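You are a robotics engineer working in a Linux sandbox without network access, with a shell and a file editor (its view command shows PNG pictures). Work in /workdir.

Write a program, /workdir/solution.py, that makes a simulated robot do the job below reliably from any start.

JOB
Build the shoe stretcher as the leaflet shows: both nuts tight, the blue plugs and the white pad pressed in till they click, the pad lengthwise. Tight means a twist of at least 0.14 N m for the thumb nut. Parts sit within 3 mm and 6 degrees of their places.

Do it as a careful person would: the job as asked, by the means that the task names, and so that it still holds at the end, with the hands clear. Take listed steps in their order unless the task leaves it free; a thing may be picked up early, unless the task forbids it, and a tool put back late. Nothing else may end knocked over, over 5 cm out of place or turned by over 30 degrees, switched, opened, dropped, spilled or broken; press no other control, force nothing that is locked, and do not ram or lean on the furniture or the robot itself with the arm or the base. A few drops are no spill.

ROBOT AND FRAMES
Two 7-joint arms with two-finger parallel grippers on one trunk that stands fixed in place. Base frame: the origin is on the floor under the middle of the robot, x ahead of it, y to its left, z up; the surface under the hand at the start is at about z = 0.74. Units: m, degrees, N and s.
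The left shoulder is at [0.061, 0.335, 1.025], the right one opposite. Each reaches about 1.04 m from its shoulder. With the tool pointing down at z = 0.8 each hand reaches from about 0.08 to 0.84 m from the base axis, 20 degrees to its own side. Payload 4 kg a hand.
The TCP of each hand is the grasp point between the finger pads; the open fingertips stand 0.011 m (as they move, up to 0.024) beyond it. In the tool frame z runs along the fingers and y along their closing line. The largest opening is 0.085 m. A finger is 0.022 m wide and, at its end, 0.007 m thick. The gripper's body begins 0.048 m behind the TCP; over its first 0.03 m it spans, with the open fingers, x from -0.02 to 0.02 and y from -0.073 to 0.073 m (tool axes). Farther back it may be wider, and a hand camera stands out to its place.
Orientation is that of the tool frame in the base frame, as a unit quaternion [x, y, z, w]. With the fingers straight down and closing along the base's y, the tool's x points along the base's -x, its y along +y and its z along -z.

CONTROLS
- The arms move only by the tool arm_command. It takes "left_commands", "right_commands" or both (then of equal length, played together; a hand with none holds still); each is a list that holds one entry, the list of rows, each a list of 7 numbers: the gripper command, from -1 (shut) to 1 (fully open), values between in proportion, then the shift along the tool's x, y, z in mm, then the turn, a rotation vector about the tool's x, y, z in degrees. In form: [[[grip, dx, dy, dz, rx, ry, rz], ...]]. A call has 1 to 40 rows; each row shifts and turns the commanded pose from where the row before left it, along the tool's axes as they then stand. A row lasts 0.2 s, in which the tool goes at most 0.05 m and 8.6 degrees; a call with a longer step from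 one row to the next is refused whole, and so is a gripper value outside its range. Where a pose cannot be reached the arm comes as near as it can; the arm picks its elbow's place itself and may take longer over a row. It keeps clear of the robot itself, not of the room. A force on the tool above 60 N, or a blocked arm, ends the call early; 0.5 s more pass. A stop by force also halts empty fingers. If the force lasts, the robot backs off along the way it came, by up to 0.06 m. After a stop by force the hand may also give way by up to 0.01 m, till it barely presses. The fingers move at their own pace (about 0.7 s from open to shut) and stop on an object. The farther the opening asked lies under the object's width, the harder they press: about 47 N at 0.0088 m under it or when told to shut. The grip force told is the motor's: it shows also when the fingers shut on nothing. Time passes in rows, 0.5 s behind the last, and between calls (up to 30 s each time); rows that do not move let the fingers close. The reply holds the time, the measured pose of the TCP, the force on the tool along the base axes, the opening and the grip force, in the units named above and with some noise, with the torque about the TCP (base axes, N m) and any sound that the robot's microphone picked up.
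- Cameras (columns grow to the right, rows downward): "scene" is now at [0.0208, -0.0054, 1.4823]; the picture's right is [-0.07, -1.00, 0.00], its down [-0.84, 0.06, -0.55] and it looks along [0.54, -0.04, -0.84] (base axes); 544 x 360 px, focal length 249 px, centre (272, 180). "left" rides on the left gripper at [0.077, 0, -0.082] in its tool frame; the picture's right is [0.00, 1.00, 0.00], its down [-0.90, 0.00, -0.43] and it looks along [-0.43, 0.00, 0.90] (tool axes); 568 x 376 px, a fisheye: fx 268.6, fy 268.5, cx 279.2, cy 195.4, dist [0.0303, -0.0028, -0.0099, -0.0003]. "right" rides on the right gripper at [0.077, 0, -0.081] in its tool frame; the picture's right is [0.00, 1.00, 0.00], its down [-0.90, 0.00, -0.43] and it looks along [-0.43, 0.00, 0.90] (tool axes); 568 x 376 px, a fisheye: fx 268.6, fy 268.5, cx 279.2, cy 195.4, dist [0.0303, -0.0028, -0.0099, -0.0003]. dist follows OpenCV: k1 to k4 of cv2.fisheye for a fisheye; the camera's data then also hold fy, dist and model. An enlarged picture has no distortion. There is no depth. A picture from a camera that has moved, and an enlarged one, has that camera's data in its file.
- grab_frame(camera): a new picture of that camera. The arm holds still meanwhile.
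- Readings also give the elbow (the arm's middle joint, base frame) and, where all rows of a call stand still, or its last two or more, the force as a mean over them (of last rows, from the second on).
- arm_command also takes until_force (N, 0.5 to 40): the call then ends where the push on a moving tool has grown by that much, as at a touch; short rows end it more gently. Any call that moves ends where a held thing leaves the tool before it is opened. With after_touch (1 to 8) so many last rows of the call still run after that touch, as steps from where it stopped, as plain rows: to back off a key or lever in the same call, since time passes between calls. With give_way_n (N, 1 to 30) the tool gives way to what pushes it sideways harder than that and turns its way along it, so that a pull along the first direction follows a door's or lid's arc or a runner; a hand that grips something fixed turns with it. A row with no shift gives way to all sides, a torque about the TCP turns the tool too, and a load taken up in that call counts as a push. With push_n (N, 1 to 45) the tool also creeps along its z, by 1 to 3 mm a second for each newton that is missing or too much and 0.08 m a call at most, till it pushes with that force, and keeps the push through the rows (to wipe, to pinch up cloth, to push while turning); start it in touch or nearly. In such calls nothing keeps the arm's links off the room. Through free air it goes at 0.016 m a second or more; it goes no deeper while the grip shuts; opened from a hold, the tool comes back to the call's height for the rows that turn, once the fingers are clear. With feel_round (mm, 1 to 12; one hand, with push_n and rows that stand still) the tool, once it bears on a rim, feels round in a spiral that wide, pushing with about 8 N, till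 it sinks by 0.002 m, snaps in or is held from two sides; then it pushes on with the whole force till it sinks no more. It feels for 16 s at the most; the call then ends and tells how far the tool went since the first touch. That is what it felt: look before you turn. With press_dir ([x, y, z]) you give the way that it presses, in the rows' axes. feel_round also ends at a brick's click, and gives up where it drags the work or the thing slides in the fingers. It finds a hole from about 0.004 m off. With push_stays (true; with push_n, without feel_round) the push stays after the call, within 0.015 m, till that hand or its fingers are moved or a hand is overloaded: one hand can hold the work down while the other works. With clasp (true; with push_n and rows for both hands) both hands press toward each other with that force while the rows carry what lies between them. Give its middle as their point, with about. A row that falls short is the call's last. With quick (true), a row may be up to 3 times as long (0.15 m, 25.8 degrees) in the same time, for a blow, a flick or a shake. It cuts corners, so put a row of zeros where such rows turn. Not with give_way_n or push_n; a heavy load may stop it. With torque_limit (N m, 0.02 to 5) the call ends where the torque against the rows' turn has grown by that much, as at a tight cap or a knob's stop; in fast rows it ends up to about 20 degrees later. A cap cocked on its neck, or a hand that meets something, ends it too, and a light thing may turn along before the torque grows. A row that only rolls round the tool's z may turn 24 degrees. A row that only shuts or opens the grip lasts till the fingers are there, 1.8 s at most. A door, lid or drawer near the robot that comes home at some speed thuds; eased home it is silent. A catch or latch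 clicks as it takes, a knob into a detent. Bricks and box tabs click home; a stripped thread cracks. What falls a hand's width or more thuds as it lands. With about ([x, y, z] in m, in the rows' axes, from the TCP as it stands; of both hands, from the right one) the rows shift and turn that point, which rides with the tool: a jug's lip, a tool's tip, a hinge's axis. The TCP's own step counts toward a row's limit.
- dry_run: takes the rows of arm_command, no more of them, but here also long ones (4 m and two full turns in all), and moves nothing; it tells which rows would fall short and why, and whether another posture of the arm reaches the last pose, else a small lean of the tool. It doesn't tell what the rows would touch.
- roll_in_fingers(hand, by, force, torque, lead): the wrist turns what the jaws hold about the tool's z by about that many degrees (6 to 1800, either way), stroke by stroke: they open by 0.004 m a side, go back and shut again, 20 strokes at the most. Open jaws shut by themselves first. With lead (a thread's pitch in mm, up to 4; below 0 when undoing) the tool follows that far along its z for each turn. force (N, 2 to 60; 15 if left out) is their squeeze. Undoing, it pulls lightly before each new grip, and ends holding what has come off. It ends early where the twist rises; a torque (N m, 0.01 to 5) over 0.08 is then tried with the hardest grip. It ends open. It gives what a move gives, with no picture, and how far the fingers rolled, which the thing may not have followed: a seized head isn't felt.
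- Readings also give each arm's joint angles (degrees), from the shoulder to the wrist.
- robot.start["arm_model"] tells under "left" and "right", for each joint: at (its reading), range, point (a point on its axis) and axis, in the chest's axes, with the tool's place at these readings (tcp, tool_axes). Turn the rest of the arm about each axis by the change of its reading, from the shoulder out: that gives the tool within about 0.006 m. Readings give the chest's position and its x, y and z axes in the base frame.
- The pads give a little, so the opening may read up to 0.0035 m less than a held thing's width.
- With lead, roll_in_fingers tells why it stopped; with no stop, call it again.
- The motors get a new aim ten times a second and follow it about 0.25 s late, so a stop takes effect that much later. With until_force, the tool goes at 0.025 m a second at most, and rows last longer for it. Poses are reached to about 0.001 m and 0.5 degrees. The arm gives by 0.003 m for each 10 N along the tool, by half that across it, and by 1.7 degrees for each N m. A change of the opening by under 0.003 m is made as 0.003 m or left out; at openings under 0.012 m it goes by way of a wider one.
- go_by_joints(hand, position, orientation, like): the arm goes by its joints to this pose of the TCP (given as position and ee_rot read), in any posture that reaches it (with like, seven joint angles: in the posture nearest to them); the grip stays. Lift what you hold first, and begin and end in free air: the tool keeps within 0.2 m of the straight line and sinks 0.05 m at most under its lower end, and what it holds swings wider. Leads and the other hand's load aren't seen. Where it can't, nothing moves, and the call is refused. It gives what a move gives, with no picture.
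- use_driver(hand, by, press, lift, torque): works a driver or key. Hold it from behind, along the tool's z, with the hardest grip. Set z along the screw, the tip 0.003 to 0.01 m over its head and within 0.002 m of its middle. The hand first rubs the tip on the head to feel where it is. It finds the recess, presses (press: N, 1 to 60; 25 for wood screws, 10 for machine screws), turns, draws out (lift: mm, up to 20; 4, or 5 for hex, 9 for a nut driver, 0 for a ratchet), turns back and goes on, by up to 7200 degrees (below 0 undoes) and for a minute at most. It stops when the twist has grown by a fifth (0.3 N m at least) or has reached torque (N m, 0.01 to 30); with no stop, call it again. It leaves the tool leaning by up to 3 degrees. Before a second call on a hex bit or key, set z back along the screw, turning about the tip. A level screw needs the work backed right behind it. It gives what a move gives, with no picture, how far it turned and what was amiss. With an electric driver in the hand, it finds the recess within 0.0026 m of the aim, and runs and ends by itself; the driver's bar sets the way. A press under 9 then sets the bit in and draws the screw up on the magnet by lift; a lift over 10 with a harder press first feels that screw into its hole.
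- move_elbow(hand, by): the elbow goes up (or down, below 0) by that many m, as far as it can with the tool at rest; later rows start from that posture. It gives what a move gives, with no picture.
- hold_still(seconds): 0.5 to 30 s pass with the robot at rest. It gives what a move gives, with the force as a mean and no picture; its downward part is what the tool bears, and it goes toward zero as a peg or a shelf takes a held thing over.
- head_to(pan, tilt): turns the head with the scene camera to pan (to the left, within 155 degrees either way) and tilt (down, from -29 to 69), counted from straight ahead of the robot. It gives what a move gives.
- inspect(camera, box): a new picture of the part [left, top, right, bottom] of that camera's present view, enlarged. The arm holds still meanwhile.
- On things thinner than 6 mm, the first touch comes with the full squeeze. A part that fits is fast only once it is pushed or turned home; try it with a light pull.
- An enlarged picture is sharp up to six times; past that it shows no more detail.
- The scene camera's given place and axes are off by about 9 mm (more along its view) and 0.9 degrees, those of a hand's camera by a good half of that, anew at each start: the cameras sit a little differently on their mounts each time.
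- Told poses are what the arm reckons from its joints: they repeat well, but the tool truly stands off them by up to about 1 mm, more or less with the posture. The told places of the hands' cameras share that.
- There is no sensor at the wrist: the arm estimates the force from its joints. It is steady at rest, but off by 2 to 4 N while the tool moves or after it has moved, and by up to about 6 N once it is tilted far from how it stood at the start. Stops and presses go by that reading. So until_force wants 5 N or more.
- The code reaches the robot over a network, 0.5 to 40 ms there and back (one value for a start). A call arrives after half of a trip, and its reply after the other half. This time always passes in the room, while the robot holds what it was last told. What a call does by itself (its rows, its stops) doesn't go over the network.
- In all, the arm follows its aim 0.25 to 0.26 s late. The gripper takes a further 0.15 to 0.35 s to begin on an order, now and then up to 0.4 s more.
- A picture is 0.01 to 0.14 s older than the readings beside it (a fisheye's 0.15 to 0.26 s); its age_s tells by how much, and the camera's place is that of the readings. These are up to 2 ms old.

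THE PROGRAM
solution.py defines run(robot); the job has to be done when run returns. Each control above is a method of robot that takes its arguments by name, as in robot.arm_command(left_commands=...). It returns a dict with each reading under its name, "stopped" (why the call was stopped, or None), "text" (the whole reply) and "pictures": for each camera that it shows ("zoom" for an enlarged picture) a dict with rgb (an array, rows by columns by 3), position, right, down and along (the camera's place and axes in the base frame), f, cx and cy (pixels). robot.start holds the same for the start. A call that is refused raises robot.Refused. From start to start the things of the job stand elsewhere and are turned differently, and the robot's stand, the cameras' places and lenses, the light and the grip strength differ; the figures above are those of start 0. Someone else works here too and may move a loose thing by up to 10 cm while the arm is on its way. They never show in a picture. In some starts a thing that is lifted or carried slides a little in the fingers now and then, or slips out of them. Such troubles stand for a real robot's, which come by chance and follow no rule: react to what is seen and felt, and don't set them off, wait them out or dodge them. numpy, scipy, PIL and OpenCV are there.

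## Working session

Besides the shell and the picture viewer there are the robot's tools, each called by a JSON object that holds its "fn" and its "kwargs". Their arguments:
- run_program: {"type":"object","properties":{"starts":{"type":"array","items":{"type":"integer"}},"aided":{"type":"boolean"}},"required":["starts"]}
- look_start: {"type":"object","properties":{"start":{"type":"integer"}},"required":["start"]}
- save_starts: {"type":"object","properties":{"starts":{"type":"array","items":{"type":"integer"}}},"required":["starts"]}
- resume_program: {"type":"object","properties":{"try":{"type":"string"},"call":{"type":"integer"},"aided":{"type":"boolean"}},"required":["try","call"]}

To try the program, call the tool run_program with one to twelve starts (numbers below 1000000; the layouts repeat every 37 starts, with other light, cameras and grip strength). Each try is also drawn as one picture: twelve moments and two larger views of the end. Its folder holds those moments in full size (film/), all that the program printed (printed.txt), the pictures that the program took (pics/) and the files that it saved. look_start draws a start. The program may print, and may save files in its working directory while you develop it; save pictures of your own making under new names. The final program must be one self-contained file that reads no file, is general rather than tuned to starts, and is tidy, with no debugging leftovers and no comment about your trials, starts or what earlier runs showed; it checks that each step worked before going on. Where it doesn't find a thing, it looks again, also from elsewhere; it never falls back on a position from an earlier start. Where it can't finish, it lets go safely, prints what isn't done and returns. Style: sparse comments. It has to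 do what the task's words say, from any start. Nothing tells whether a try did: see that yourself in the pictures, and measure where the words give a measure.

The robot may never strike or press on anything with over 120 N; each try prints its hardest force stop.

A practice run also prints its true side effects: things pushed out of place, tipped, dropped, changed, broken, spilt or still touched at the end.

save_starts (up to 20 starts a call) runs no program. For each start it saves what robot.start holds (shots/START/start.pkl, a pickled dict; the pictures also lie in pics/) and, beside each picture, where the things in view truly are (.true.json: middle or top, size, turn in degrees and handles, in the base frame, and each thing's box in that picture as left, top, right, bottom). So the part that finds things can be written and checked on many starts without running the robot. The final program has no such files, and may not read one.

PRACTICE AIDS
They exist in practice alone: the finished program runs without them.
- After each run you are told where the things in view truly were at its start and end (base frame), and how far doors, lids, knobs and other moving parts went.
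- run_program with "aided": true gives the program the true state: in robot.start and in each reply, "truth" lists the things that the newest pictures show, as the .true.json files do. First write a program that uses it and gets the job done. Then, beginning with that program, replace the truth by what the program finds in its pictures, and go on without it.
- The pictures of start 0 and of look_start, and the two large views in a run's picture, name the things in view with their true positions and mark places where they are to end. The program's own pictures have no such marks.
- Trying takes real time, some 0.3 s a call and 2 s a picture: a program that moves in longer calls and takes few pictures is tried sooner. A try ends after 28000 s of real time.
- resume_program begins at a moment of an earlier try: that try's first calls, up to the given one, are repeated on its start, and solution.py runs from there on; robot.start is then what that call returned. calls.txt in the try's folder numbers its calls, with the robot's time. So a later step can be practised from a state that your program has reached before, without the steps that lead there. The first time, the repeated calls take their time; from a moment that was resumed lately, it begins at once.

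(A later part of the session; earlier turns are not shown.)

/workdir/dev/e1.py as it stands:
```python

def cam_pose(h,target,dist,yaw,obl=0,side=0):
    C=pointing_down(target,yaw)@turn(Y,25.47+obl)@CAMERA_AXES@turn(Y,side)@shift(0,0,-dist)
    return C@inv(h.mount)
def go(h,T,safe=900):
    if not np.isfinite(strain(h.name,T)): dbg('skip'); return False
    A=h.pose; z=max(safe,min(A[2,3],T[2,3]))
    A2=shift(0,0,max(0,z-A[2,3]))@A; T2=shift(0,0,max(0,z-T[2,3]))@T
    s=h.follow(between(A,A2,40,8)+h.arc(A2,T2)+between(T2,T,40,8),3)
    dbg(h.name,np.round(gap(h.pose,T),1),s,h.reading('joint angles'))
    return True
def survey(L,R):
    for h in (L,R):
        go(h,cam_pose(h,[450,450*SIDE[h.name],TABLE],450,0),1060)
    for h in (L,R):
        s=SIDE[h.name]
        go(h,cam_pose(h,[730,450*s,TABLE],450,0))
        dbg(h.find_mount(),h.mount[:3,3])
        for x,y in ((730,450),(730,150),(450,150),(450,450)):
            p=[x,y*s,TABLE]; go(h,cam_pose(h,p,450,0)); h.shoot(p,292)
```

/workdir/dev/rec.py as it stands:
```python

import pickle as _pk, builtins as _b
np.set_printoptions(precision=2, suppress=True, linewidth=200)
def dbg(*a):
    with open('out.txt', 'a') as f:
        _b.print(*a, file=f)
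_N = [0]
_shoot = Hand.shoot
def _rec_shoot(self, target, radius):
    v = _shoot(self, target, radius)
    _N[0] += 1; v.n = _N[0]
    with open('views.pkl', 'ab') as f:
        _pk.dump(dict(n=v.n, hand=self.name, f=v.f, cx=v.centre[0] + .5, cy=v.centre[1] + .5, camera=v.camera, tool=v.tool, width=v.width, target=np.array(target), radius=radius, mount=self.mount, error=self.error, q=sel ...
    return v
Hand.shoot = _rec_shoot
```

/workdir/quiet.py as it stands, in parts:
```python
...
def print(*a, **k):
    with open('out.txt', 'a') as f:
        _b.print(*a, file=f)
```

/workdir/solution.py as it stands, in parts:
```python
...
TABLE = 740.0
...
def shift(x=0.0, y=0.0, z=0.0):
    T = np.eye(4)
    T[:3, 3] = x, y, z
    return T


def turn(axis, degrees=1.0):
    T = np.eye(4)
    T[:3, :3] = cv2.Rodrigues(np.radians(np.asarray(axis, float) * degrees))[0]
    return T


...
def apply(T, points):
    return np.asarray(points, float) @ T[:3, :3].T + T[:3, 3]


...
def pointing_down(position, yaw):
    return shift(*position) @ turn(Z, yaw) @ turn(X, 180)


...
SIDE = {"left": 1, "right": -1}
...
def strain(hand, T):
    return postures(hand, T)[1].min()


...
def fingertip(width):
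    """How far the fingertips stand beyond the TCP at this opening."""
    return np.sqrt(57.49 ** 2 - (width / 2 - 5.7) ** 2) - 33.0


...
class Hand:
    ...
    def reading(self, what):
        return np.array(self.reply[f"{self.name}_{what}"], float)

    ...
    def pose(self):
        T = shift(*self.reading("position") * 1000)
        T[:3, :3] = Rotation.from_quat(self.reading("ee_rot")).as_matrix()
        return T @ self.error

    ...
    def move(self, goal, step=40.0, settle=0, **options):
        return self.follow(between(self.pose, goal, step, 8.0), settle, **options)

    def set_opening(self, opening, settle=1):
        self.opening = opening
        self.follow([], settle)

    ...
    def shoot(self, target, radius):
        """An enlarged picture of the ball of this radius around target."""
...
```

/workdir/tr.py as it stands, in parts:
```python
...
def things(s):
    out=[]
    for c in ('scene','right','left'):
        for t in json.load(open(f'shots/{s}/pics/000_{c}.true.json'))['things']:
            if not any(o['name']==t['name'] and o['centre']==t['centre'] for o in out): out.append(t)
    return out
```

```bash
cd /workdir; cat tr.py; python3 -c "
from tr import *
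for t in things(0): print(t)
" 2>&1 | head -60; ls runs/003_start0/pics runs/002_start1/pics | head -60; tail -40 solution.py
```

```text
import json
def things(s):
    out=[]
    for c in ('scene','right','left'):
        for t in json.load(open(f'shots/{s}/pics/000_{c}.true.json'))['things']:
            if not any(o['name']==t['name'] and o['centre']==t['centre'] for o in out): out.append(t)
    return out
{'name': 'stretcher bar', 'centre': [0.427, 0.01, 0.771], 'size': [0.27, 0.068, 0.062], 'yaw': -33.0, 'tilt': 0, 'foot_top_z': [0.74, 0.802], 'box': [232, 164, 285, 231]}
{'name': 'stretcher spindle', 'centre': [0.616, 0.0, 0.76], 'size': [0.351, 0.022, 0.022], 'yaw': -90.0, 'tilt': 11, 'foot_top_z': [0.747, 0.773], 'box': [211, 146, 305, 155]}
{'name': 'left toe half', 'centre': [0.661, -0.275, 0.757], 'size': [0.16, 0.039, 0.034], 'yaw': -86.0, 'tilt': 0, 'foot_top_z': [0.74, 0.774], 'box': [308, 132, 349, 146]}
{'name': 'right toe half', 'centre': [0.499, -0.352, 0.757], 'size': [0.16, 0.039, 0.034], 'yaw': -93.0, 'tilt': 0, 'foot_top_z': [0.74, 0.774], 'box': [334, 163, 379, 177]}
{'name': 'heel block', 'centre': [0.822, 0.349, 0.763], 'size': [0.058, 0.056, 0.046], 'yaw': 174.0, 'tilt': 0, 'foot_top_z': [0.74, 0.786], 'box': [163, 108, 180, 124]}
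{'name': 'link plate', 'centre': [0.769, 0.158, 0.742], 'size': [0.022, 0.07, 0.005], 'yaw': 4.0, 'tilt': 0, 'foot_top_z': [0.74, 0.745], 'box': [210, 122, 228, 128]}
{'name': 'spacer ring', 'centre': [0.72, 0.289, 0.744], 'size': [0.016, 0.016, 0.008], 'yaw': -63.0, 'tilt': 0, 'foot_top_z': [0.74, 0.748]}
{'name': 'spacer ring', 'centre': [0.406, 0.332, 0.744], 'size': [0.016, 0.016, 0.008], 'yaw': -111.0, 'tilt': 0, 'foot_top_z': [0.74, 0.748]}
{'name': 'thumb nut', 'centre': [0.402, 0.406, 0.746], 'size': [0.022, 0.022, 0.012], 'yaw': 115.0, 'tilt': 0, 'foot_top_z': [0.74, 0.752], 'box': [134, 205, 142, 212]}
{'name': 'thumb nut', 'centre': [0.56, 0.142, 0.746], 'size': [0.022, 0.022, 0.012], 'yaw': 176.0, 'tilt': 0, 'foot_top_z': [0.74, 0.752], 'box': [218, 162, 224, 168]}
{'name': 'pressure plug', 'centre': [0.777, -0.454, 0.748], 'size': [0.016, 0.016, 0.022], 'yaw': -48.0, 'tilt': 90, 'foot_top_z': [0.738, 0.757]}
{'name': 'pressure plug', 'centre': [0.572, -0.223, 0.748], 'size': [0.016, 0.016, 0.022], 'yaw': -42.0, 'tilt': 90, 'foot_top_z': [0.738, 0.757]}
{'name': 'pressure plug', 'centre': [0.565, -0.364, 0.748], 'size': [0.016, 0.016, 0.022], 'yaw': -120.0, 'tilt': 90, 'foot_top_z': [0.738, 0.757]}
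{'name': 'instep pad', 'centre': [0.761, -0.145, 0.752], 'size': [0.034, 0.019, 0.024], 'yaw': -87.0, 'tilt': 180, 'foot_top_z': [0.74, 0.763], 'box': [288, 119, 297, 125]}
runs/002_start1/pics:
000_left.json
000_left.png
000_right.json
000_right.png
000_scene.json
000_scene.png

runs/003_start0/pics:
000_left.json
000_left.png
000_right.json
000_right.png
000_scene.json
000_scene.png
004_scene.json
004_scene.png
005_zoom.json
005_zoom.png
007_scene.json
007_scene.png
008_zoom.json
008_zoom.png
009_zoom.json
009_zoom.png
010_zoom.json
010_zoom.png
011_zoom.json
011_zoom.png
012_zoom.json
012_zoom.png
    return C@inv(h.mount)
def go(h,T,safe=900):
    if not np.isfinite(strain(h.name,T)): dbg('skip'); return False
    A=h.pose; z=max(safe,min(A[2,3],T[2,3]))
    A2=shift(0,0,max(0,z-A[2,3]))@A; T2=shift(0,0,max(0,z-T[2,3]))@T
    s=h.follow(between(A,A2,40,8)+h.arc(A2,T2)+between(T2,T,40,8),3)
    dbg(h.name,np.round(gap(h.pose,T),1),s,h.reading('joint angles'))
    return True
def survey(L,R):
    for h in (L,R):
        go(h,cam_pose(h,[450,450*SIDE[h.name],TABLE],450,0),1060)
    for h in (L,R):
        s=SIDE[h.name]
        go(h,cam_pose(h,[730,450*s,TABLE],450,0))
        dbg(h.find_mount(),h.mount[:3,3])
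        for x,y in ((730,450),(730,150),(450,150),(450,450)):
            p=[x,y*s,TABLE]; go(h,cam_pose(h,p,450,0)); h.shoot(p,292)
def say(h,tag):
    t=h.reply['text'].split('\n')
    dbg(tag,h.pose[:3,3],h.width,h.reading('force'),h.reading('torque'),[l for l in t if not l.startswith(('left_','right_','chest','head','clock','left joints','right joints'))])
def run(robot):
    L,R=Hand(robot,'left'),Hand(robot,'right')
    for h in (L,R):
        go(h,cam_pose(h,[450,450*SIDE[h.name],TABLE],450,0),1060)
        go(h,cam_pose(h,[730,450*SIDE[h.name],TABLE],450,0)); h.find_mount()
    T=pointing_down([450,60,850],0); go(L,T)
    p=apply(T,[40,0,-90])
    go(R,cam_pose(R,p,300,-90,-88),1000); R.shoot(p,130); dbg(L.pose.tolist())
    T=pointing_down([450,60,850],-90); go(L,T,850)
    R.shoot(apply(T,[0,0,-90]),130); dbg(L.pose.tolist())
    L.set_opening(20,3); R.shoot(apply(T,[0,0,-90]),130)
    go(R,cam_pose(R,[450,-450,TABLE],450,0),1000)
    B=shift(426.7,9.3,TABLE)@turn(Z,-32.77)
    G=pointing_down([17,0,1.2+fingertip(40)],0)
    L.opening=60; go(L,shift(0,0,30)@B@G); L.move(B@G,3,until_force=6); say(L,'down')
    L.set_opening(0,3); say(L,'shut'); L.move(shift(0,0,25)@B@G,10,4); say(L,'up')
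    L.shoot(apply(L.pose,[50,0,20]),70)
    B2=shift(420,0,TABLE)@turn(Z,-65)
    L.move(shift(0,0,25)@B2@G,20); L.move(shift(0,0,3)@B2@G,10); L.move(shift(0,0,-4)@B2@G,0.7,until_force=6); say(L,'set')
    L.set_opening(60); say(L,'open'); L.move(shift(0,0,80)@B2@G)
```

View /workdir/start0/pics/000_scene.png

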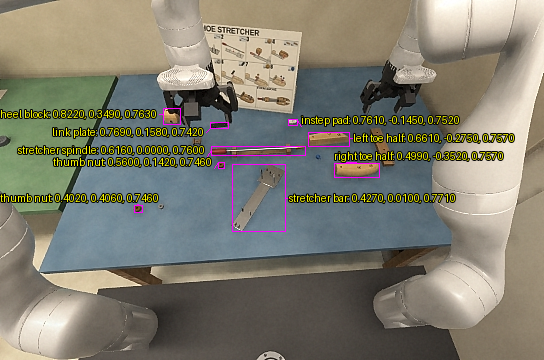

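```bash
cd /workdir; ls runs/003_start0/pics | grep png; ls runs/007_start10/pics | grep png; cat runs/009_start0/printed.txt | tail -20; ls runs/009_start0; cat mont.py
```

```text
000_left.png
000_right.png
000_scene.png
004_scene.png
005_zoom.png
007_scene.png
008_zoom.png
009_zoom.png
010_zoom.png
011_zoom.png
012_zoom.png
000_left.png
000_right.png
000_scene.png
005_zoom.png
006_zoom.png
009_zoom.png
014_zoom.png
017_zoom.png
021_zoom.png
024_zoom.png
028_zoom.png
031_zoom.png
035_zoom.png
038_zoom.png
042_zoom.png
046_zoom.png
049_zoom.png
053_zoom.png
056_zoom.png
calls.txt
film
film.png
out.txt
pics
printed.txt
solution.py
views.pkl
import sys
from PIL import Image, ImageDraw
def mont(files,out,cols=2,scale=1.0):
    ims=[Image.open(f).convert('RGB') for f in files]
    ims=[i.resize((int(i.width*scale),int(i.height*scale)),Image.LANCZOS) for i in ims]
    w=max(i.width for i in ims);h=max(i.height for i in ims)
    rows=(len(ims)+cols-1)//cols
    M=Image.new('RGB',(w*cols,h*rows))
    for k,i in enumerate(ims):
        ImageDraw.Draw(i).text((3,3),files[k].split('/')[-1],fill=(255,255,0))
        M.paste(i,((k%cols)*w,(k//cols)*h))
    M.save(out)
if __name__=='__main__':
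    mont(sys.argv[4:],sys.argv[1],int(sys.argv[2]),float(sys.argv[3]))
```

```bash
cd /workdir; python3 mont.py v/a.png 3 1 runs/003_start0/pics/0{08,09,10,11,12}_zoom.png; cat runs/003_start0/solution.py | tail -30
```

```text
def run(robot):
    st = {'r': robot.start}
    def pose(h):
        r = st['r']
        return np.array(r[h+'_position']), Rot.from_quat(r[h+'_ee_rot']).as_matrix()
    def rows(h, p, R, n=None):
        p0, R0 = pose(h)
        rv = Rot.from_matrix(R0.T @ R).as_rotvec()
        n = n or int(max(np.linalg.norm(p-p0)/0.045, np.degrees(np.linalg.norm(rv))/8, 0))+1
        out = []
        for i in range(n):
            Ri = R0 @ Rot.from_rotvec(rv*i/n).as_matrix()
            out.append([1.0]+list(Ri.T@(p-p0)/n*1000)+list(np.degrees(rv)/n))
        return out
    def move(h, p, R):
        st['r'] = robot.arm_command(**{h+'_commands': [rows(h, np.array(p), R)]})
        print(st['r']['text'], list(st['r']['pictures']))
    D = np.diag([-1.,1,-1])
    move('left', [0.4,0.5,1.05], D)
    move('right', [0.4,-0.55,1.05], D)
    r = robot.grab_frame(camera='scene')
    print(r['text'])
    r = robot.inspect(camera='scene', box=[190,15,310,120])
    print(r['text'], {k:(v if k!='rgb' else v.shape) for k,v in r['pictures']['zoom'].items()})
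    r = robot.head_to(pan=0, tilt=35)
    print(r['text'])
    r = robot.grab_frame(camera='scene')
    for b in ([222,140,322,230],[222,140,282,185],[262,140,322,185],[222,175,282,220],[262,175,322,220]):
        r = robot.inspect(camera='scene', box=b)
        print(r['text'], {k:(v if k!='rgb' else v.shape) for k,v in r['pictures']['zoom'].items()})
```

View /workdir/v/a.png

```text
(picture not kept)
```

```bash
cd /workdir; cat runs/009_start0/out.txt | cut -c1-260 | tail -12; python3 - <<'E'
from tr import *
for s in range(20):
    t=[o for o in things(s) if o['name'] in('stretcher bar','stretcher spindle')]
    print(s,[(o['name'][10:13],o['centre'][:2],o['yaw']) for o in t])
E
python3 - <<'E'
import json
d=json.load(open('/workdir/shots/3/pics/000_scene.true.json'))
print({k:(v if k!='things' else len(v)) for k,v in d.items()})
E
```

```text
left [3.  0.5] None [ 37.1  35.2   3.8  97.   -2.3  47.9 -32.8]
right [0.9 0.4] None [ 11.9  38.   31.8 107.4 -74.1  90.6 -33.3]
[[0.9999740005719875, 0.006011867738909745, 0.0039819123979272465, 452.0], [0.005987868266898129, -0.9999640007919828, 0.006011867738909745, 60.1], [0.004017911605944669, -0.005987868266898129, -0.9999740005719875, 847.8], [0.0, 0.0, 0.0, 1.0]]
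left [0.7 0.4] None [ 21.5  36.9 -20.3  96.4  16.   49.6  41.8]
[[-0.005657652034394112, -0.9999839953266355, 8.00233668231138e-06, 450.2], [-0.9999799941582944, 0.005657652034394112, 0.002828826017197022, 60.5], [-0.002828826017197022, 8.00233668231138e-06, -0.9999959988316591, 850.5], [0.0, 0.0, 0.0, 1.0]]
right [1.3 0.2] None [ 15.1  -9.8  36.7 113.4  -4.8  50.6  24.4]
left [0.9 0.3] None [ 37.   43.6  -5.9  93.2   5.6  43.6 -12.7]
down [441.2   0.8 764.3] 59.6 [ 0.5 -0.7  1.5] [-0.01 -0.19  0.14] []
shut [442.5  -1.  767.9] 0.0 [ 0.5 -1.5  8.1] [0.2  0.08 0.09] []
up [440.    1.3 780.5] 0.0 [ 0.6 -0.4  0.2] [-0.05  0.16  0.08] ['stopped in row 3 (left hand): the held thing left the tool; the commanded pose is now the measured one']
set [427.4 -15.7 768. ] 0.0 [ 0.7 -0.4  2.5] [ 0.05 -0.02 -0.05] ["stopped in row 6 (left hand): the force on the tool changed by as much as was asked; the commanded pose now lies on the row's line, as far along as the tool got"]
open [427.2 -15.5 768. ] 60.0 [ 0.9 -0.2  1.1] [ 0.02  0.04 -0.04] []
0 [('bar', [0.427, 0.01], -33.0), ('spi', [0.616, 0.0], -90.0)]
1 [('bar', [0.455, -0.162], 78.0), ('spi', [0.666, 0.15], -90.0)]
2 [('bar', [0.46, 0.119], -39.0), ('spi', [0.666, 0.05], -90.0)]
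3 [('bar', [0.4, -0.025], -66.0), ('spi', [0.616, 0.051], -90.0)]
4 [('bar', [0.406, 0.012], -170.0), ('spi', [0.616, 0.05], -90.0)]
5 [('bar', [0.452, -0.031], -125.0), ('spi', [0.666, 0.0], -90.0)]
6 [('bar', [0.498, -0.04], -131.0), ('spi', [0.666, 0.051], -90.0)]
7 [('bar', [0.454, 0.02], 124.0), ('spi', [0.616, 0.0], -90.0)]
8 [('bar', [0.387, -0.013], 119.0), ('spi', [0.616, 0.0], -90.0)]
9 [('bar', [0.478, -0.129], 110.0), ('spi', [0.616, -0.05], -90.0)]
10 [('bar', [0.606, 0.125], -90.0), ('spi', [0.716, 0.05], -90.0)]
11 [('bar', [0.336, -0.1], 85.0), ('spi', [0.616, 0.1], -90.0)]
12 [('bar', [0.532, -0.018], -93.0), ('spi', [0.616, 0.0], -90.0)]
13 [('bar', [0.516, 0.035], 88.0), ('spi', [0.616, 0.151], -90.0)]
14 [('bar', [0.785, -0.004], -99.0), ('spi', [0.616, -0.05], -90.0)]
15 [('bar', [0.469, -0.143], 130.0), ('spi', [0.716, 0.0], -90.0)]
16 [('bar', [0.585, 0.02], -120.0), ('spi', [0.716, 0.05], -90.0)]
17 [('bar', [0.382, 0.074], -59.0), ('spi', [0.616, 0.1], -90.0)]
18 [('bar', [0.435, 0.025], 66.0), ('spi', [0.616, 0.05], -90.0)]
19 [('bar', [0.43, -0.01], -114.0), ('spi', [0.616, 0.05], -90.0)]
{'time_s': 0.0, 'things': 13}
```

```bash
cd /workdir; cat > dev/e2.py <<'E'
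def say(h,tag):
    t=h.reply['text'].split('\n')
    dbg(tag,h.pose[:3,3],h.width,h.reading('grip_force'),h.reading('force'),h.reading('torque'),[l for l in t if not l.startswith(('left_','right_','chest','head','clock','left joints','right joints'))])
def run(robot):
    L,R=Hand(robot,'left'),Hand(robot,'right')
    t=[o for o in robot.start['truth'] if o['name']=='stretcher bar'][0]
    for h in (L,R):
        go(h,cam_pose(h,[450,500*SIDE[h.name],TABLE],450,0),1060)
    robot.head_to(pan=0,tilt=35)
    for b in ([172,135,312,228],[232,135,372,228]): robot.inspect(camera='scene',box=b)
    B=shift(t['centre'][0]*1000,t['centre'][1]*1000,TABLE)@turn(Z,t['yaw'])
    G=min((pointing_down([17,0,fingertip(46)],a) for a in (0,180)),key=lambda G:strain('left',B@G))
    L.opening=50; go(L,shift(0,0,8)@B@G); L.move(shift(0,0,-5)@B@G,0.7,until_force=5); say(L,'down')
    L.move(shift(0,0,fingertip(40)-fingertip(50)+0.3)@L.pose,1,2); say(L,'back')
    L.set_opening(36,3); say(L,'shut'); L.move(shift(0,0,25)@L.pose,5,4); say(L,'up')
    L.shoot(apply(L.pose,[50,0,20]),70)
    B2=shift(420,0,TABLE)@turn(Z,t['yaw']+40)
    L.move(shift(0,0,25)@B2@G,20);say(L,'carried'); L.move(shift(0,0,3)@B2@G,10); L.move(shift(0,0,-4)@B2@G,0.7,until_force=6); say(L,'set')
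    L.set_opening(60); say(L,'open'); L.move(shift(0,0,80)@B2@G)
E
cat > build.sh <<'E'
#!/bin/bash
# build.sh [dev files...]  -> solution.py
cd /workdir; cat src/*.py "$@" > solution.py; python3 -m py_compile solution.py && wc -l solution.py
E
chmod +x build.sh; ./build.sh dev/rec.py dev/e1.py dev/e2.py
```

```text
678 solution.py
```

{"fn": "run_program", "kwargs": {"starts": [2,3,5,17,19], "aided": true}}

```text
start 2: the program ran to its end; ended at 37 s after 16 calls; force stops 0; side effects: none; picture: runs/010_start2/film.png
truly, at the start (base frame, m): stretcher bar middle [0.46, 0.119, 0.771], turned -39.0 degrees; stretcher spindle middle [0.666, 0.05, 0.76], turned -90.0 degrees; left toe half middle [0.796, -0.205, 0.757], turned -94.0 degrees; right toe half middle [0.653, -0.268, 0.757], turned -90.0 degrees; heel block middle [0.827, 0.31, 0.763], turned -41.0 degrees; link plate middle [0.648, 0.287, 0.742], turned -25.0 degrees; spacer ring middle [0.724, 0.119, 0.744], turned 170.0 degrees; spacer ring middle [0.519, 0.374, 0.744], turned 177.0 degrees; thumb nut middle [0.722, 0.075, 0.746], turned -50.0 degrees; thumb nut middle [0.819, 0.211, 0.746], turned -39.0 degrees; pressure plug middle [0.59, -0.519, 0.748], turned 123.0 degrees; pressure plug middle [0.378, -0.189, 0.748], turned 102.0 degrees; pressure plug middle [0.42, -0.332, 0.748], turned 86.0 degrees; instep pad middle [0.574, -0.287, 0.752], turned -140.0 degrees
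truly, at the end (base frame, m): stretcher bar middle [0.42, -0.001, 0.771], turned 1.0 degrees; stretcher spindle middle [0.666, 0.05, 0.76], turned -90.0 degrees; left toe half middle [0.796, -0.205, 0.757], turned -94.0 degrees; right toe half middle [0.653, -0.268, 0.757], turned -90.0 degrees; heel block middle [0.827, 0.31, 0.763], turned -41.0 degrees; link plate middle [0.648, 0.287, 0.742], turned -25.0 degrees; spacer ring middle [0.724, 0.119, 0.744], turned 170.0 degrees; spacer ring middle [0.519, 0.374, 0.744], turned 177.0 degrees; thumb nut middle [0.722, 0.075, 0.746], turned -50.0 degrees; thumb nut middle [0.819, 0.211, 0.746], turned -39.0 degrees; pressure plug middle [0.59, -0.519, 0.748], turned 123.0 degrees; pressure plug middle [0.378, -0.189, 0.748], turned 102.0 degrees; pressure plug middle [0.42, -0.332, 0.748], turned 86.0 degrees; instep pad middle [0.574, -0.287, 0.752], turned -140.0 degrees

start 3: the program ran to its end; ended at 36 s after 16 calls; force stops 0; side effects: none; picture: runs/010_start3/film.png
truly, at the start (base frame, m): stretcher bar middle [0.4, -0.025, 0.771], turned -66.0 degrees; stretcher spindle middle [0.616, 0.051, 0.76], turned -90.0 degrees; left toe half middle [0.612, -0.243, 0.757], turned -77.0 degrees; right toe half middle [0.53, -0.232, 0.757], turned -92.0 degrees; heel block middle [0.543, 0.404, 0.763], turned 25.0 degrees; link plate middle [0.628, 0.331, 0.742], turned -1.0 degrees; spacer ring middle [0.54, 0.158, 0.744], turned 122.0 degrees; spacer ring middle [0.551, 0.259, 0.744], turned 33.0 degrees; thumb nut middle [0.755, 0.39, 0.746], turned -64.0 degrees; thumb nut middle [0.716, 0.113, 0.746], turned 28.0 degrees; pressure plug middle [0.473, -0.235, 0.748], turned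 97.0 degrees; pressure plug middle [0.777, -0.229, 0.748], turned -120.0 degrees; instep pad middle [0.621, -0.535, 0.752], turned 105.0 degrees
truly, at the end (base frame, m): stretcher bar middle [0.42, 0.0, 0.771], turned -26.0 degrees; stretcher spindle middle [0.616, 0.051, 0.76], turned -90.0 degrees; left toe half middle [0.612, -0.243, 0.757], turned -77.0 degrees; right toe half middle [0.53, -0.232, 0.757], turned -92.0 degrees; heel block middle [0.543, 0.404, 0.763], turned 25.0 degrees; link plate middle [0.628, 0.331, 0.742], turned -1.0 degrees; spacer ring middle [0.54, 0.158, 0.744], turned 122.0 degrees; spacer ring middle [0.551, 0.259, 0.744], turned 33.0 degrees; thumb nut middle [0.755, 0.39, 0.746], turned -64.0 degrees; thumb nut middle [0.716, 0.113, 0.746], turned 28.0 degrees; pressure plug middle [0.756, -0.133, 0.748], turned -20.0 degrees; pressure plug middle [0.473, -0.235, 0.748], turned 97.0 degrees; pressure plug middle [0.777, -0.229, 0.748], turned -120.0 degrees; instep pad middle [0.621, -0.535, 0.752], turned 105.0 degrees

start 5: the program ran to its end; ended at 38 s after 16 calls; force stops 0; side effects: none; picture: runs/010_start5/film.png
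truly, at the start (base frame, m): stretcher bar middle [0.452, -0.031, 0.771], turned -125.0 degrees; stretcher spindle middle [0.666, 0.0, 0.76], turned -90.0 degrees; left toe half middle [0.73, -0.326, 0.757], turned -90.0 degrees; right toe half middle [0.627, -0.294, 0.757], turned -60.0 degrees; heel block middle [0.519, 0.394, 0.763], turned 120.0 degrees; link plate middle [0.725, 0.252, 0.752], turned -31.0 degrees; spacer ring middle [0.779, 0.192, 0.744], turned -25.0 degrees; spacer ring middle [0.597, 0.458, 0.744], turned 131.0 degrees; thumb nut middle [0.737, 0.358, 0.746], turned 80.0 degrees; thumb nut middle [0.912, 0.199, 0.746], turned 180.0 degrees; pressure plug middle [0.529, -0.472, 0.748], turned -98.0 degrees; pressure plug middle [0.345, -0.323, 0.748], turned 119.0 degrees; pressure plug middle [0.625, -0.037, 0.748], turned 63.0 degrees; instep pad middle [0.835, -0.427, 0.752], turned -85.0 degrees
truly, at the end (base frame, m): stretcher bar middle [0.421, 0.0, 0.771], turned -85.0 degrees; stretcher spindle middle [0.666, 0.0, 0.76], turned -90.0 degrees; left toe half middle [0.73, -0.326, 0.757], turned -90.0 degrees; right toe half middle [0.627, -0.294, 0.757], turned -60.0 degrees; heel block middle [0.519, 0.394, 0.763], turned 120.0 degrees; link plate middle [0.725, 0.252, 0.752], turned -31.0 degrees; spacer ring middle [0.779, 0.192, 0.744], turned -25.0 degrees; spacer ring middle [0.597, 0.458, 0.744], turned 131.0 degrees; thumb nut middle [0.737, 0.358, 0.746], turned 80.0 degrees; thumb nut middle [0.912, 0.199, 0.746], turned 180.0 degrees; pressure plug middle [0.529, -0.472, 0.748], turned -98.0 degrees; pressure plug middle [0.345, -0.323, 0.748], turned 119.0 degrees; pressure plug middle [0.625, -0.037, 0.748],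 turned 63.0 degrees; instep pad middle [0.835, -0.427, 0.752], turned -85.0 degrees

start 17: the program ran to its end; ended at 36 s after 16 calls; force stops 0; side effects: none; picture: runs/010_start17/film.png
truly, at the start (base frame, m): stretcher bar middle [0.382, 0.074, 0.771], turned -59.0 degrees; stretcher spindle middle [0.616, 0.1, 0.76], turned -90.0 degrees; left toe half middle [0.705, -0.235, 0.757], turned -93.0 degrees; right toe half middle [0.616, -0.255, 0.757], turned -85.0 degrees; heel block middle [0.688, 0.554, 0.763], turned 132.0 degrees; link plate middle [0.766, 0.343, 0.742], turned -24.0 degrees; spacer ring middle [0.353, 0.439, 0.744], turned -75.0 degrees; spacer ring middle [0.699, 0.457, 0.744], turned -37.0 degrees; thumb nut middle [0.46, 0.279, 0.746], turned 31.0 degrees; thumb nut middle [0.571, 0.353, 0.746], turned -58.0 degrees; pressure plug middle [0.583, -0.432, 0.748], turned -141.0 degrees; pressure plug middle [0.359, -0.131, 0.748], turned 144.0 degrees; pressure plug middle [0.699, -0.04, 0.748], turned -162.0 degrees; instep pad middle [0.492, -0.242, 0.752], turned 81.0 degrees
truly, at the end (base frame, m): stretcher bar middle [0.42, -0.001, 0.771], turned -19.0 degrees; stretcher spindle middle [0.616, 0.1, 0.76], turned -90.0 degrees; left toe half middle [0.705, -0.235, 0.757], turned -93.0 degrees; right toe half middle [0.616, -0.255, 0.757], turned -85.0 degrees; heel block middle [0.688, 0.554, 0.763], turned 132.0 degrees; link plate middle [0.766, 0.343, 0.742], turned -24.0 degrees; spacer ring middle [0.353, 0.439, 0.744], turned -75.0 degrees; spacer ring middle [0.699, 0.457, 0.744], turned -37.0 degrees; thumb nut middle [0.46, 0.279, 0.746], turned 31.0 degrees; thumb nut middle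 [0.571, 0.353, 0.746], turned -58.0 degrees; pressure plug middle [0.583, -0.432, 0.748], turned -141.0 degrees; pressure plug middle [0.359, -0.131, 0.748], turned 144.0 degrees; pressure plug middle [0.699, -0.04, 0.748], turned -162.0 degrees; instep pad middle [0.492, -0.242, 0.752], turned 81.0 degrees; leaflet middle [0.877, 0.004, 0.873], turned -79.0 degrees

start 19: the program ran to its end; ended at 37 s after 16 calls; force stops 0; side effects: none; picture: runs/010_start19/film.png
truly, at the start (base frame, m): stretcher bar middle [0.43, -0.01, 0.771], turned -114.0 degrees; stretcher spindle middle [0.616, 0.05, 0.76], turned -90.0 degrees; left toe half middle [0.771, -0.197, 0.757], turned -118.0 degrees; right toe half middle [0.558, -0.168, 0.757], turned -91.0 degrees; heel block middle [0.781, 0.06, 0.763], turned -20.0 degrees; link plate middle [0.576, 0.301, 0.742], turned -12.0 degrees; spacer ring middle [0.573, 0.518, 0.744], turned -35.0 degrees; spacer ring middle [0.752, 0.31, 0.744], turned 40.0 degrees; thumb nut middle [0.705, 0.095, 0.746], turned -43.0 degrees; thumb nut middle [0.697, 0.199, 0.746], turned -169.0 degrees; pressure plug middle [0.427, -0.35, 0.748], turned -169.0 degrees; pressure plug middle [0.52, -0.462, 0.748], turned 124.0 degrees; pressure plug middle [0.517, -0.291, 0.748], turned 156.0 degrees; instep pad middle [0.624, -0.297, 0.752], turned -62.0 degrees
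truly, at the end (base frame, m): stretcher bar middle [0.42, -0.001, 0.771], turned -74.0 degrees; stretcher spindle middle [0.616, 0.05, 0.76], turned -90.0 degrees; left toe half middle [0.771, -0.197, 0.757], turned -118.0 degrees; right toe half middle [0.558, -0.168, 0.757], turned -91.0 degrees; heel block middle [0.781, 0.06, 0.763], turned -20.0 degrees; link plate middle [0.576, 0.301, 0.742], turned -12.0 degrees; spacer ring middle [0.573, 0.518, 0.744], turned -35.0 degrees; spacer ring middle [0.752, 0.31, 0.744], turned 40.0 degrees; thumb nut middle [0.705, 0.095, 0.746], turned -43.0 degrees; thumb nut middle [0.697, 0.199, 0.746], turned -169.0 degrees; pressure plug middle [0.427, -0.35, 0.748], turned -169.0 degrees; pressure plug middle [0.52, -0.462, 0.748], turned 124.0 degrees; pressure plug middle [0.517, -0.291, 0.748], turned 156.0 degrees; instep pad middle [0.624, -0.297, 0.752], turned -62.0 degrees
```

```bash
cd /workdir; for s in 2 17; do cut -c1-220 runs/010_start$s/out.txt; done; python3 mont.py v/a.png 3 1 $(for s in 2 3 5 17 19; do ls runs/010_start$s/pics/*zoom.png | head -2 | tail -1; done) $(ls runs/010_start2/pics/*zoom.png | head -1)
```

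```text
left [0.5 0.4] None [-44.2  -2.8  -6.3 107.9 -19.   55.8  46.2]
right [0.5 0.3] None [-44.9  -2.8  -7.1 107.9 -18.7  55.9  45.9]
left [2.4 0.4] None [ 11.5  46.2 -25.8 100.6  29.5  39.9 -14.8]
down [473.2 109.2 760.4] 50.4 0.1 [ 0.5 -1.1  1.5] [0.21 0.31 0.18] ["stopped in row 19 (left hand): the force on the tool changed by as much as was asked; the commanded pose now lies on the row's line, as far along as t
back [473.6 109.  762.1] 50.4 0.0 [ 0.8 -0.9  0.6] [0.15 0.24 0.21] []
shut [473.3 108.7 762.2] 40.0 23.6 [ 0.5 -0.5  0.7] [0.05 0.16 0.15] []
up [473.9 108.6 787.4] 40.0 23.5 [ 0.6 -1.1 -3.9] [0.22 0.11 0.09] []
carried [436.7   0.3 786.3] 40.0 23.6 [ 0.3 -0.8 -3.6] [0.11 0.15 0.1 ] []
set [437.9  -0.3 766.7] 34.9 0.0 [-0.3 -0.7  1.3] [0.02 0.04 0.08] ["stopped in row 6 (left hand): the force on the tool changed by as much as was asked; the commanded pose now lies on the row's line, as far along as the
open [437.9  -0.3 766.7] 59.8 0.0 [-0.1 -1.1  0.6] [0.04 0.05 0.07] []
left [0.7 0.2] None [ 51.3 -20.6  67.3 109.3  13.3  54.8  13.5]
right [0.9 0.2] None [-17.9  -3.8  18.3 108.6 -16.4  55.2  43.3]
left [1.2 0.3] None [ 57.6  41.6  27.1 110.9 -31.6  34.9  49.1]
down [391.   59.8 760.9] 50.5 0.1 [ 1.1 -0.2  2. ] [0.13 0.1  0.06] ["stopped in row 14 (left hand): the force on the tool changed by as much as was asked; the commanded pose now lies on the row's line, as far along as t
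back [391.   59.5 762.3] 50.5 0.0 [ 0.6 -0.4  0.1] [ 0.15  0.07 -0.02] []
shut [391.2  59.9 762.4] 39.9 25.5 [-0.6  0.9  0.1] [-0.04  0.01 -0.02] []
up [390.8  59.6 787.8] 39.9 24.5 [ 1.9 -0.1 -3.6] [ 0.31  0.29 -0.14] []
carried [436.3  -5.4 786.5] 39.9 24.6 [-0.3  0.  -3.9] [ 0.08 -0.16 -0.17] []
set [436.3  -6.1 762.6] 39.9 24.7 [ 0.8 -0.1 -1.9] [0.1  0.19 0.06] ["stopped in row 10 (left hand): the force on the tool changed by as much as was asked; the commanded pose now lies on the row's line, as far along as t
open [436.4  -6.2 762.7] 60.8 0.1 [ 0.9 -0.5  0.4] [0.17 0.17 0.07] []
```

View /workdir/v/a.png

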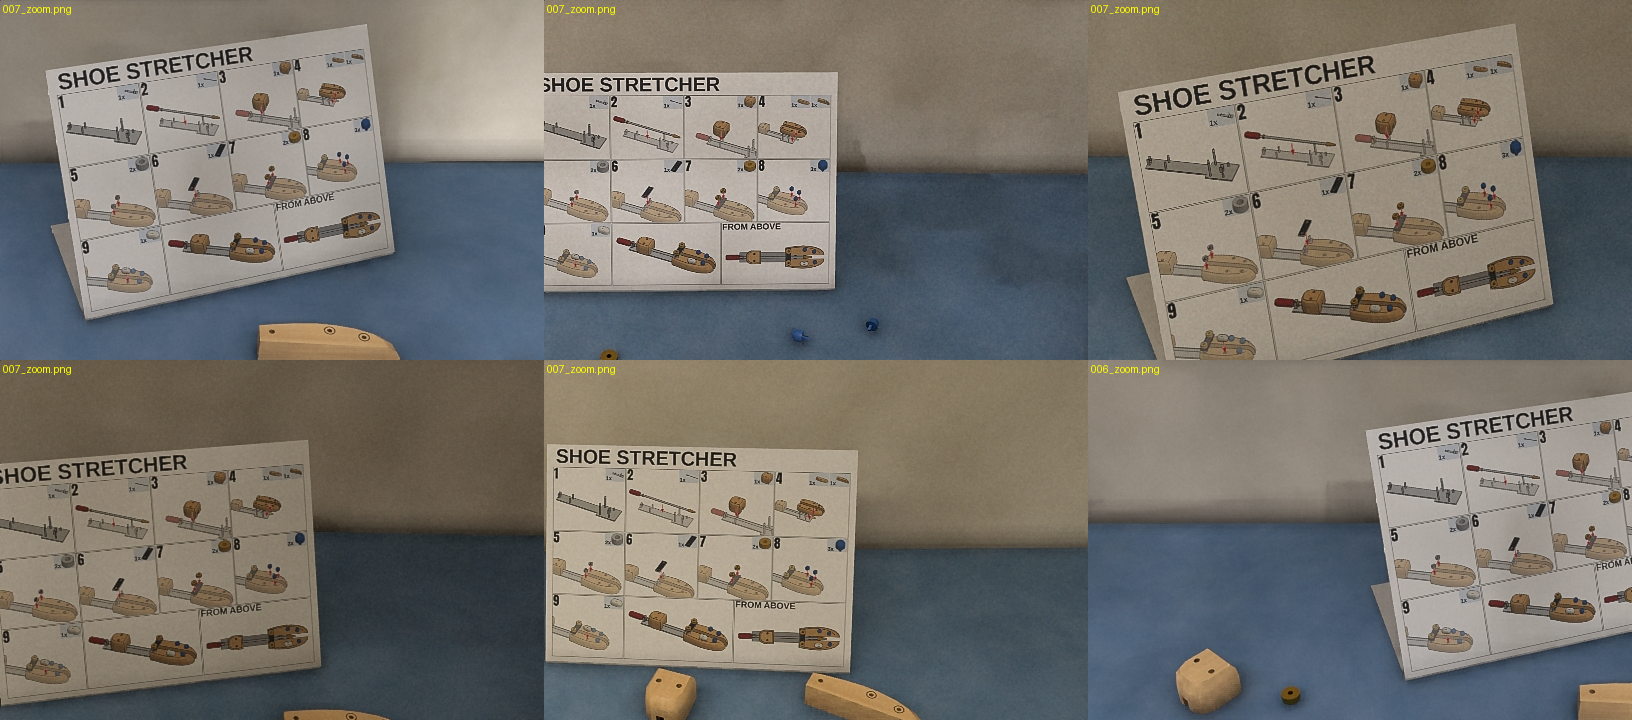

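```bash
cd /workdir
cat > dev/e3.py <<'E'
def say(h,tag):
    t=h.reply['text'].split('\n')
    dbg(tag,h.pose[:3,3],h.width,h.reading('grip_force'),h.reading('force'),h.reading('torque'),[l for l in t if not l.startswith(('left_','right_','chest','head','clock','left joints','right joints'))])
def run(robot):
    L,R=Hand(robot,'left'),Hand(robot,'right')
    t=[o for o in robot.start['truth'] if o['name']=='stretcher bar'][0]
    survey(L,R)
    B=shift(t['centre'][0]*1000,t['centre'][1]*1000,TABLE)@turn(Z,t['yaw'])
    G=min((shift(65,0,40)@turn(Y,l)@pointing_down([0,0,0],a) for a in (0,180) for l in (0,)),key=lambda G:strain('left',B@G))
    L.opening=70
    if go(L,shift(0,0,50)@B@G):
        L.move(B@G,10,1); L.set_opening(44,2); say(L,'shut'); L.move(shift(0,0,45)@L.pose,8,4); say(L,'up')
        L.shoot(apply(L.pose,[30,0,40]),90)
        L.move(shift(0,0,45)@B@turn(Z,20)@G,20);L.move(shift(0,0,45)@B@G,20,3);say(L,'carried'); L.shoot(apply(L.pose,[30,0,40]),90)
        L.move(shift(0,0,-4)@B@G,3,until_force=10); say(L,'set')
        L.set_opening(70); L.move(shift(0,0,80)@B@G)
    go(L,cam_pose(L,[450,600,TABLE],450,0),1000)
    robot.head_to(pan=100,tilt=-20); robot.grab_frame(camera='scene')
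E
./build.sh dev/rec.py dev/e1.py dev/e3.py
```

```text
677 solution.py
```

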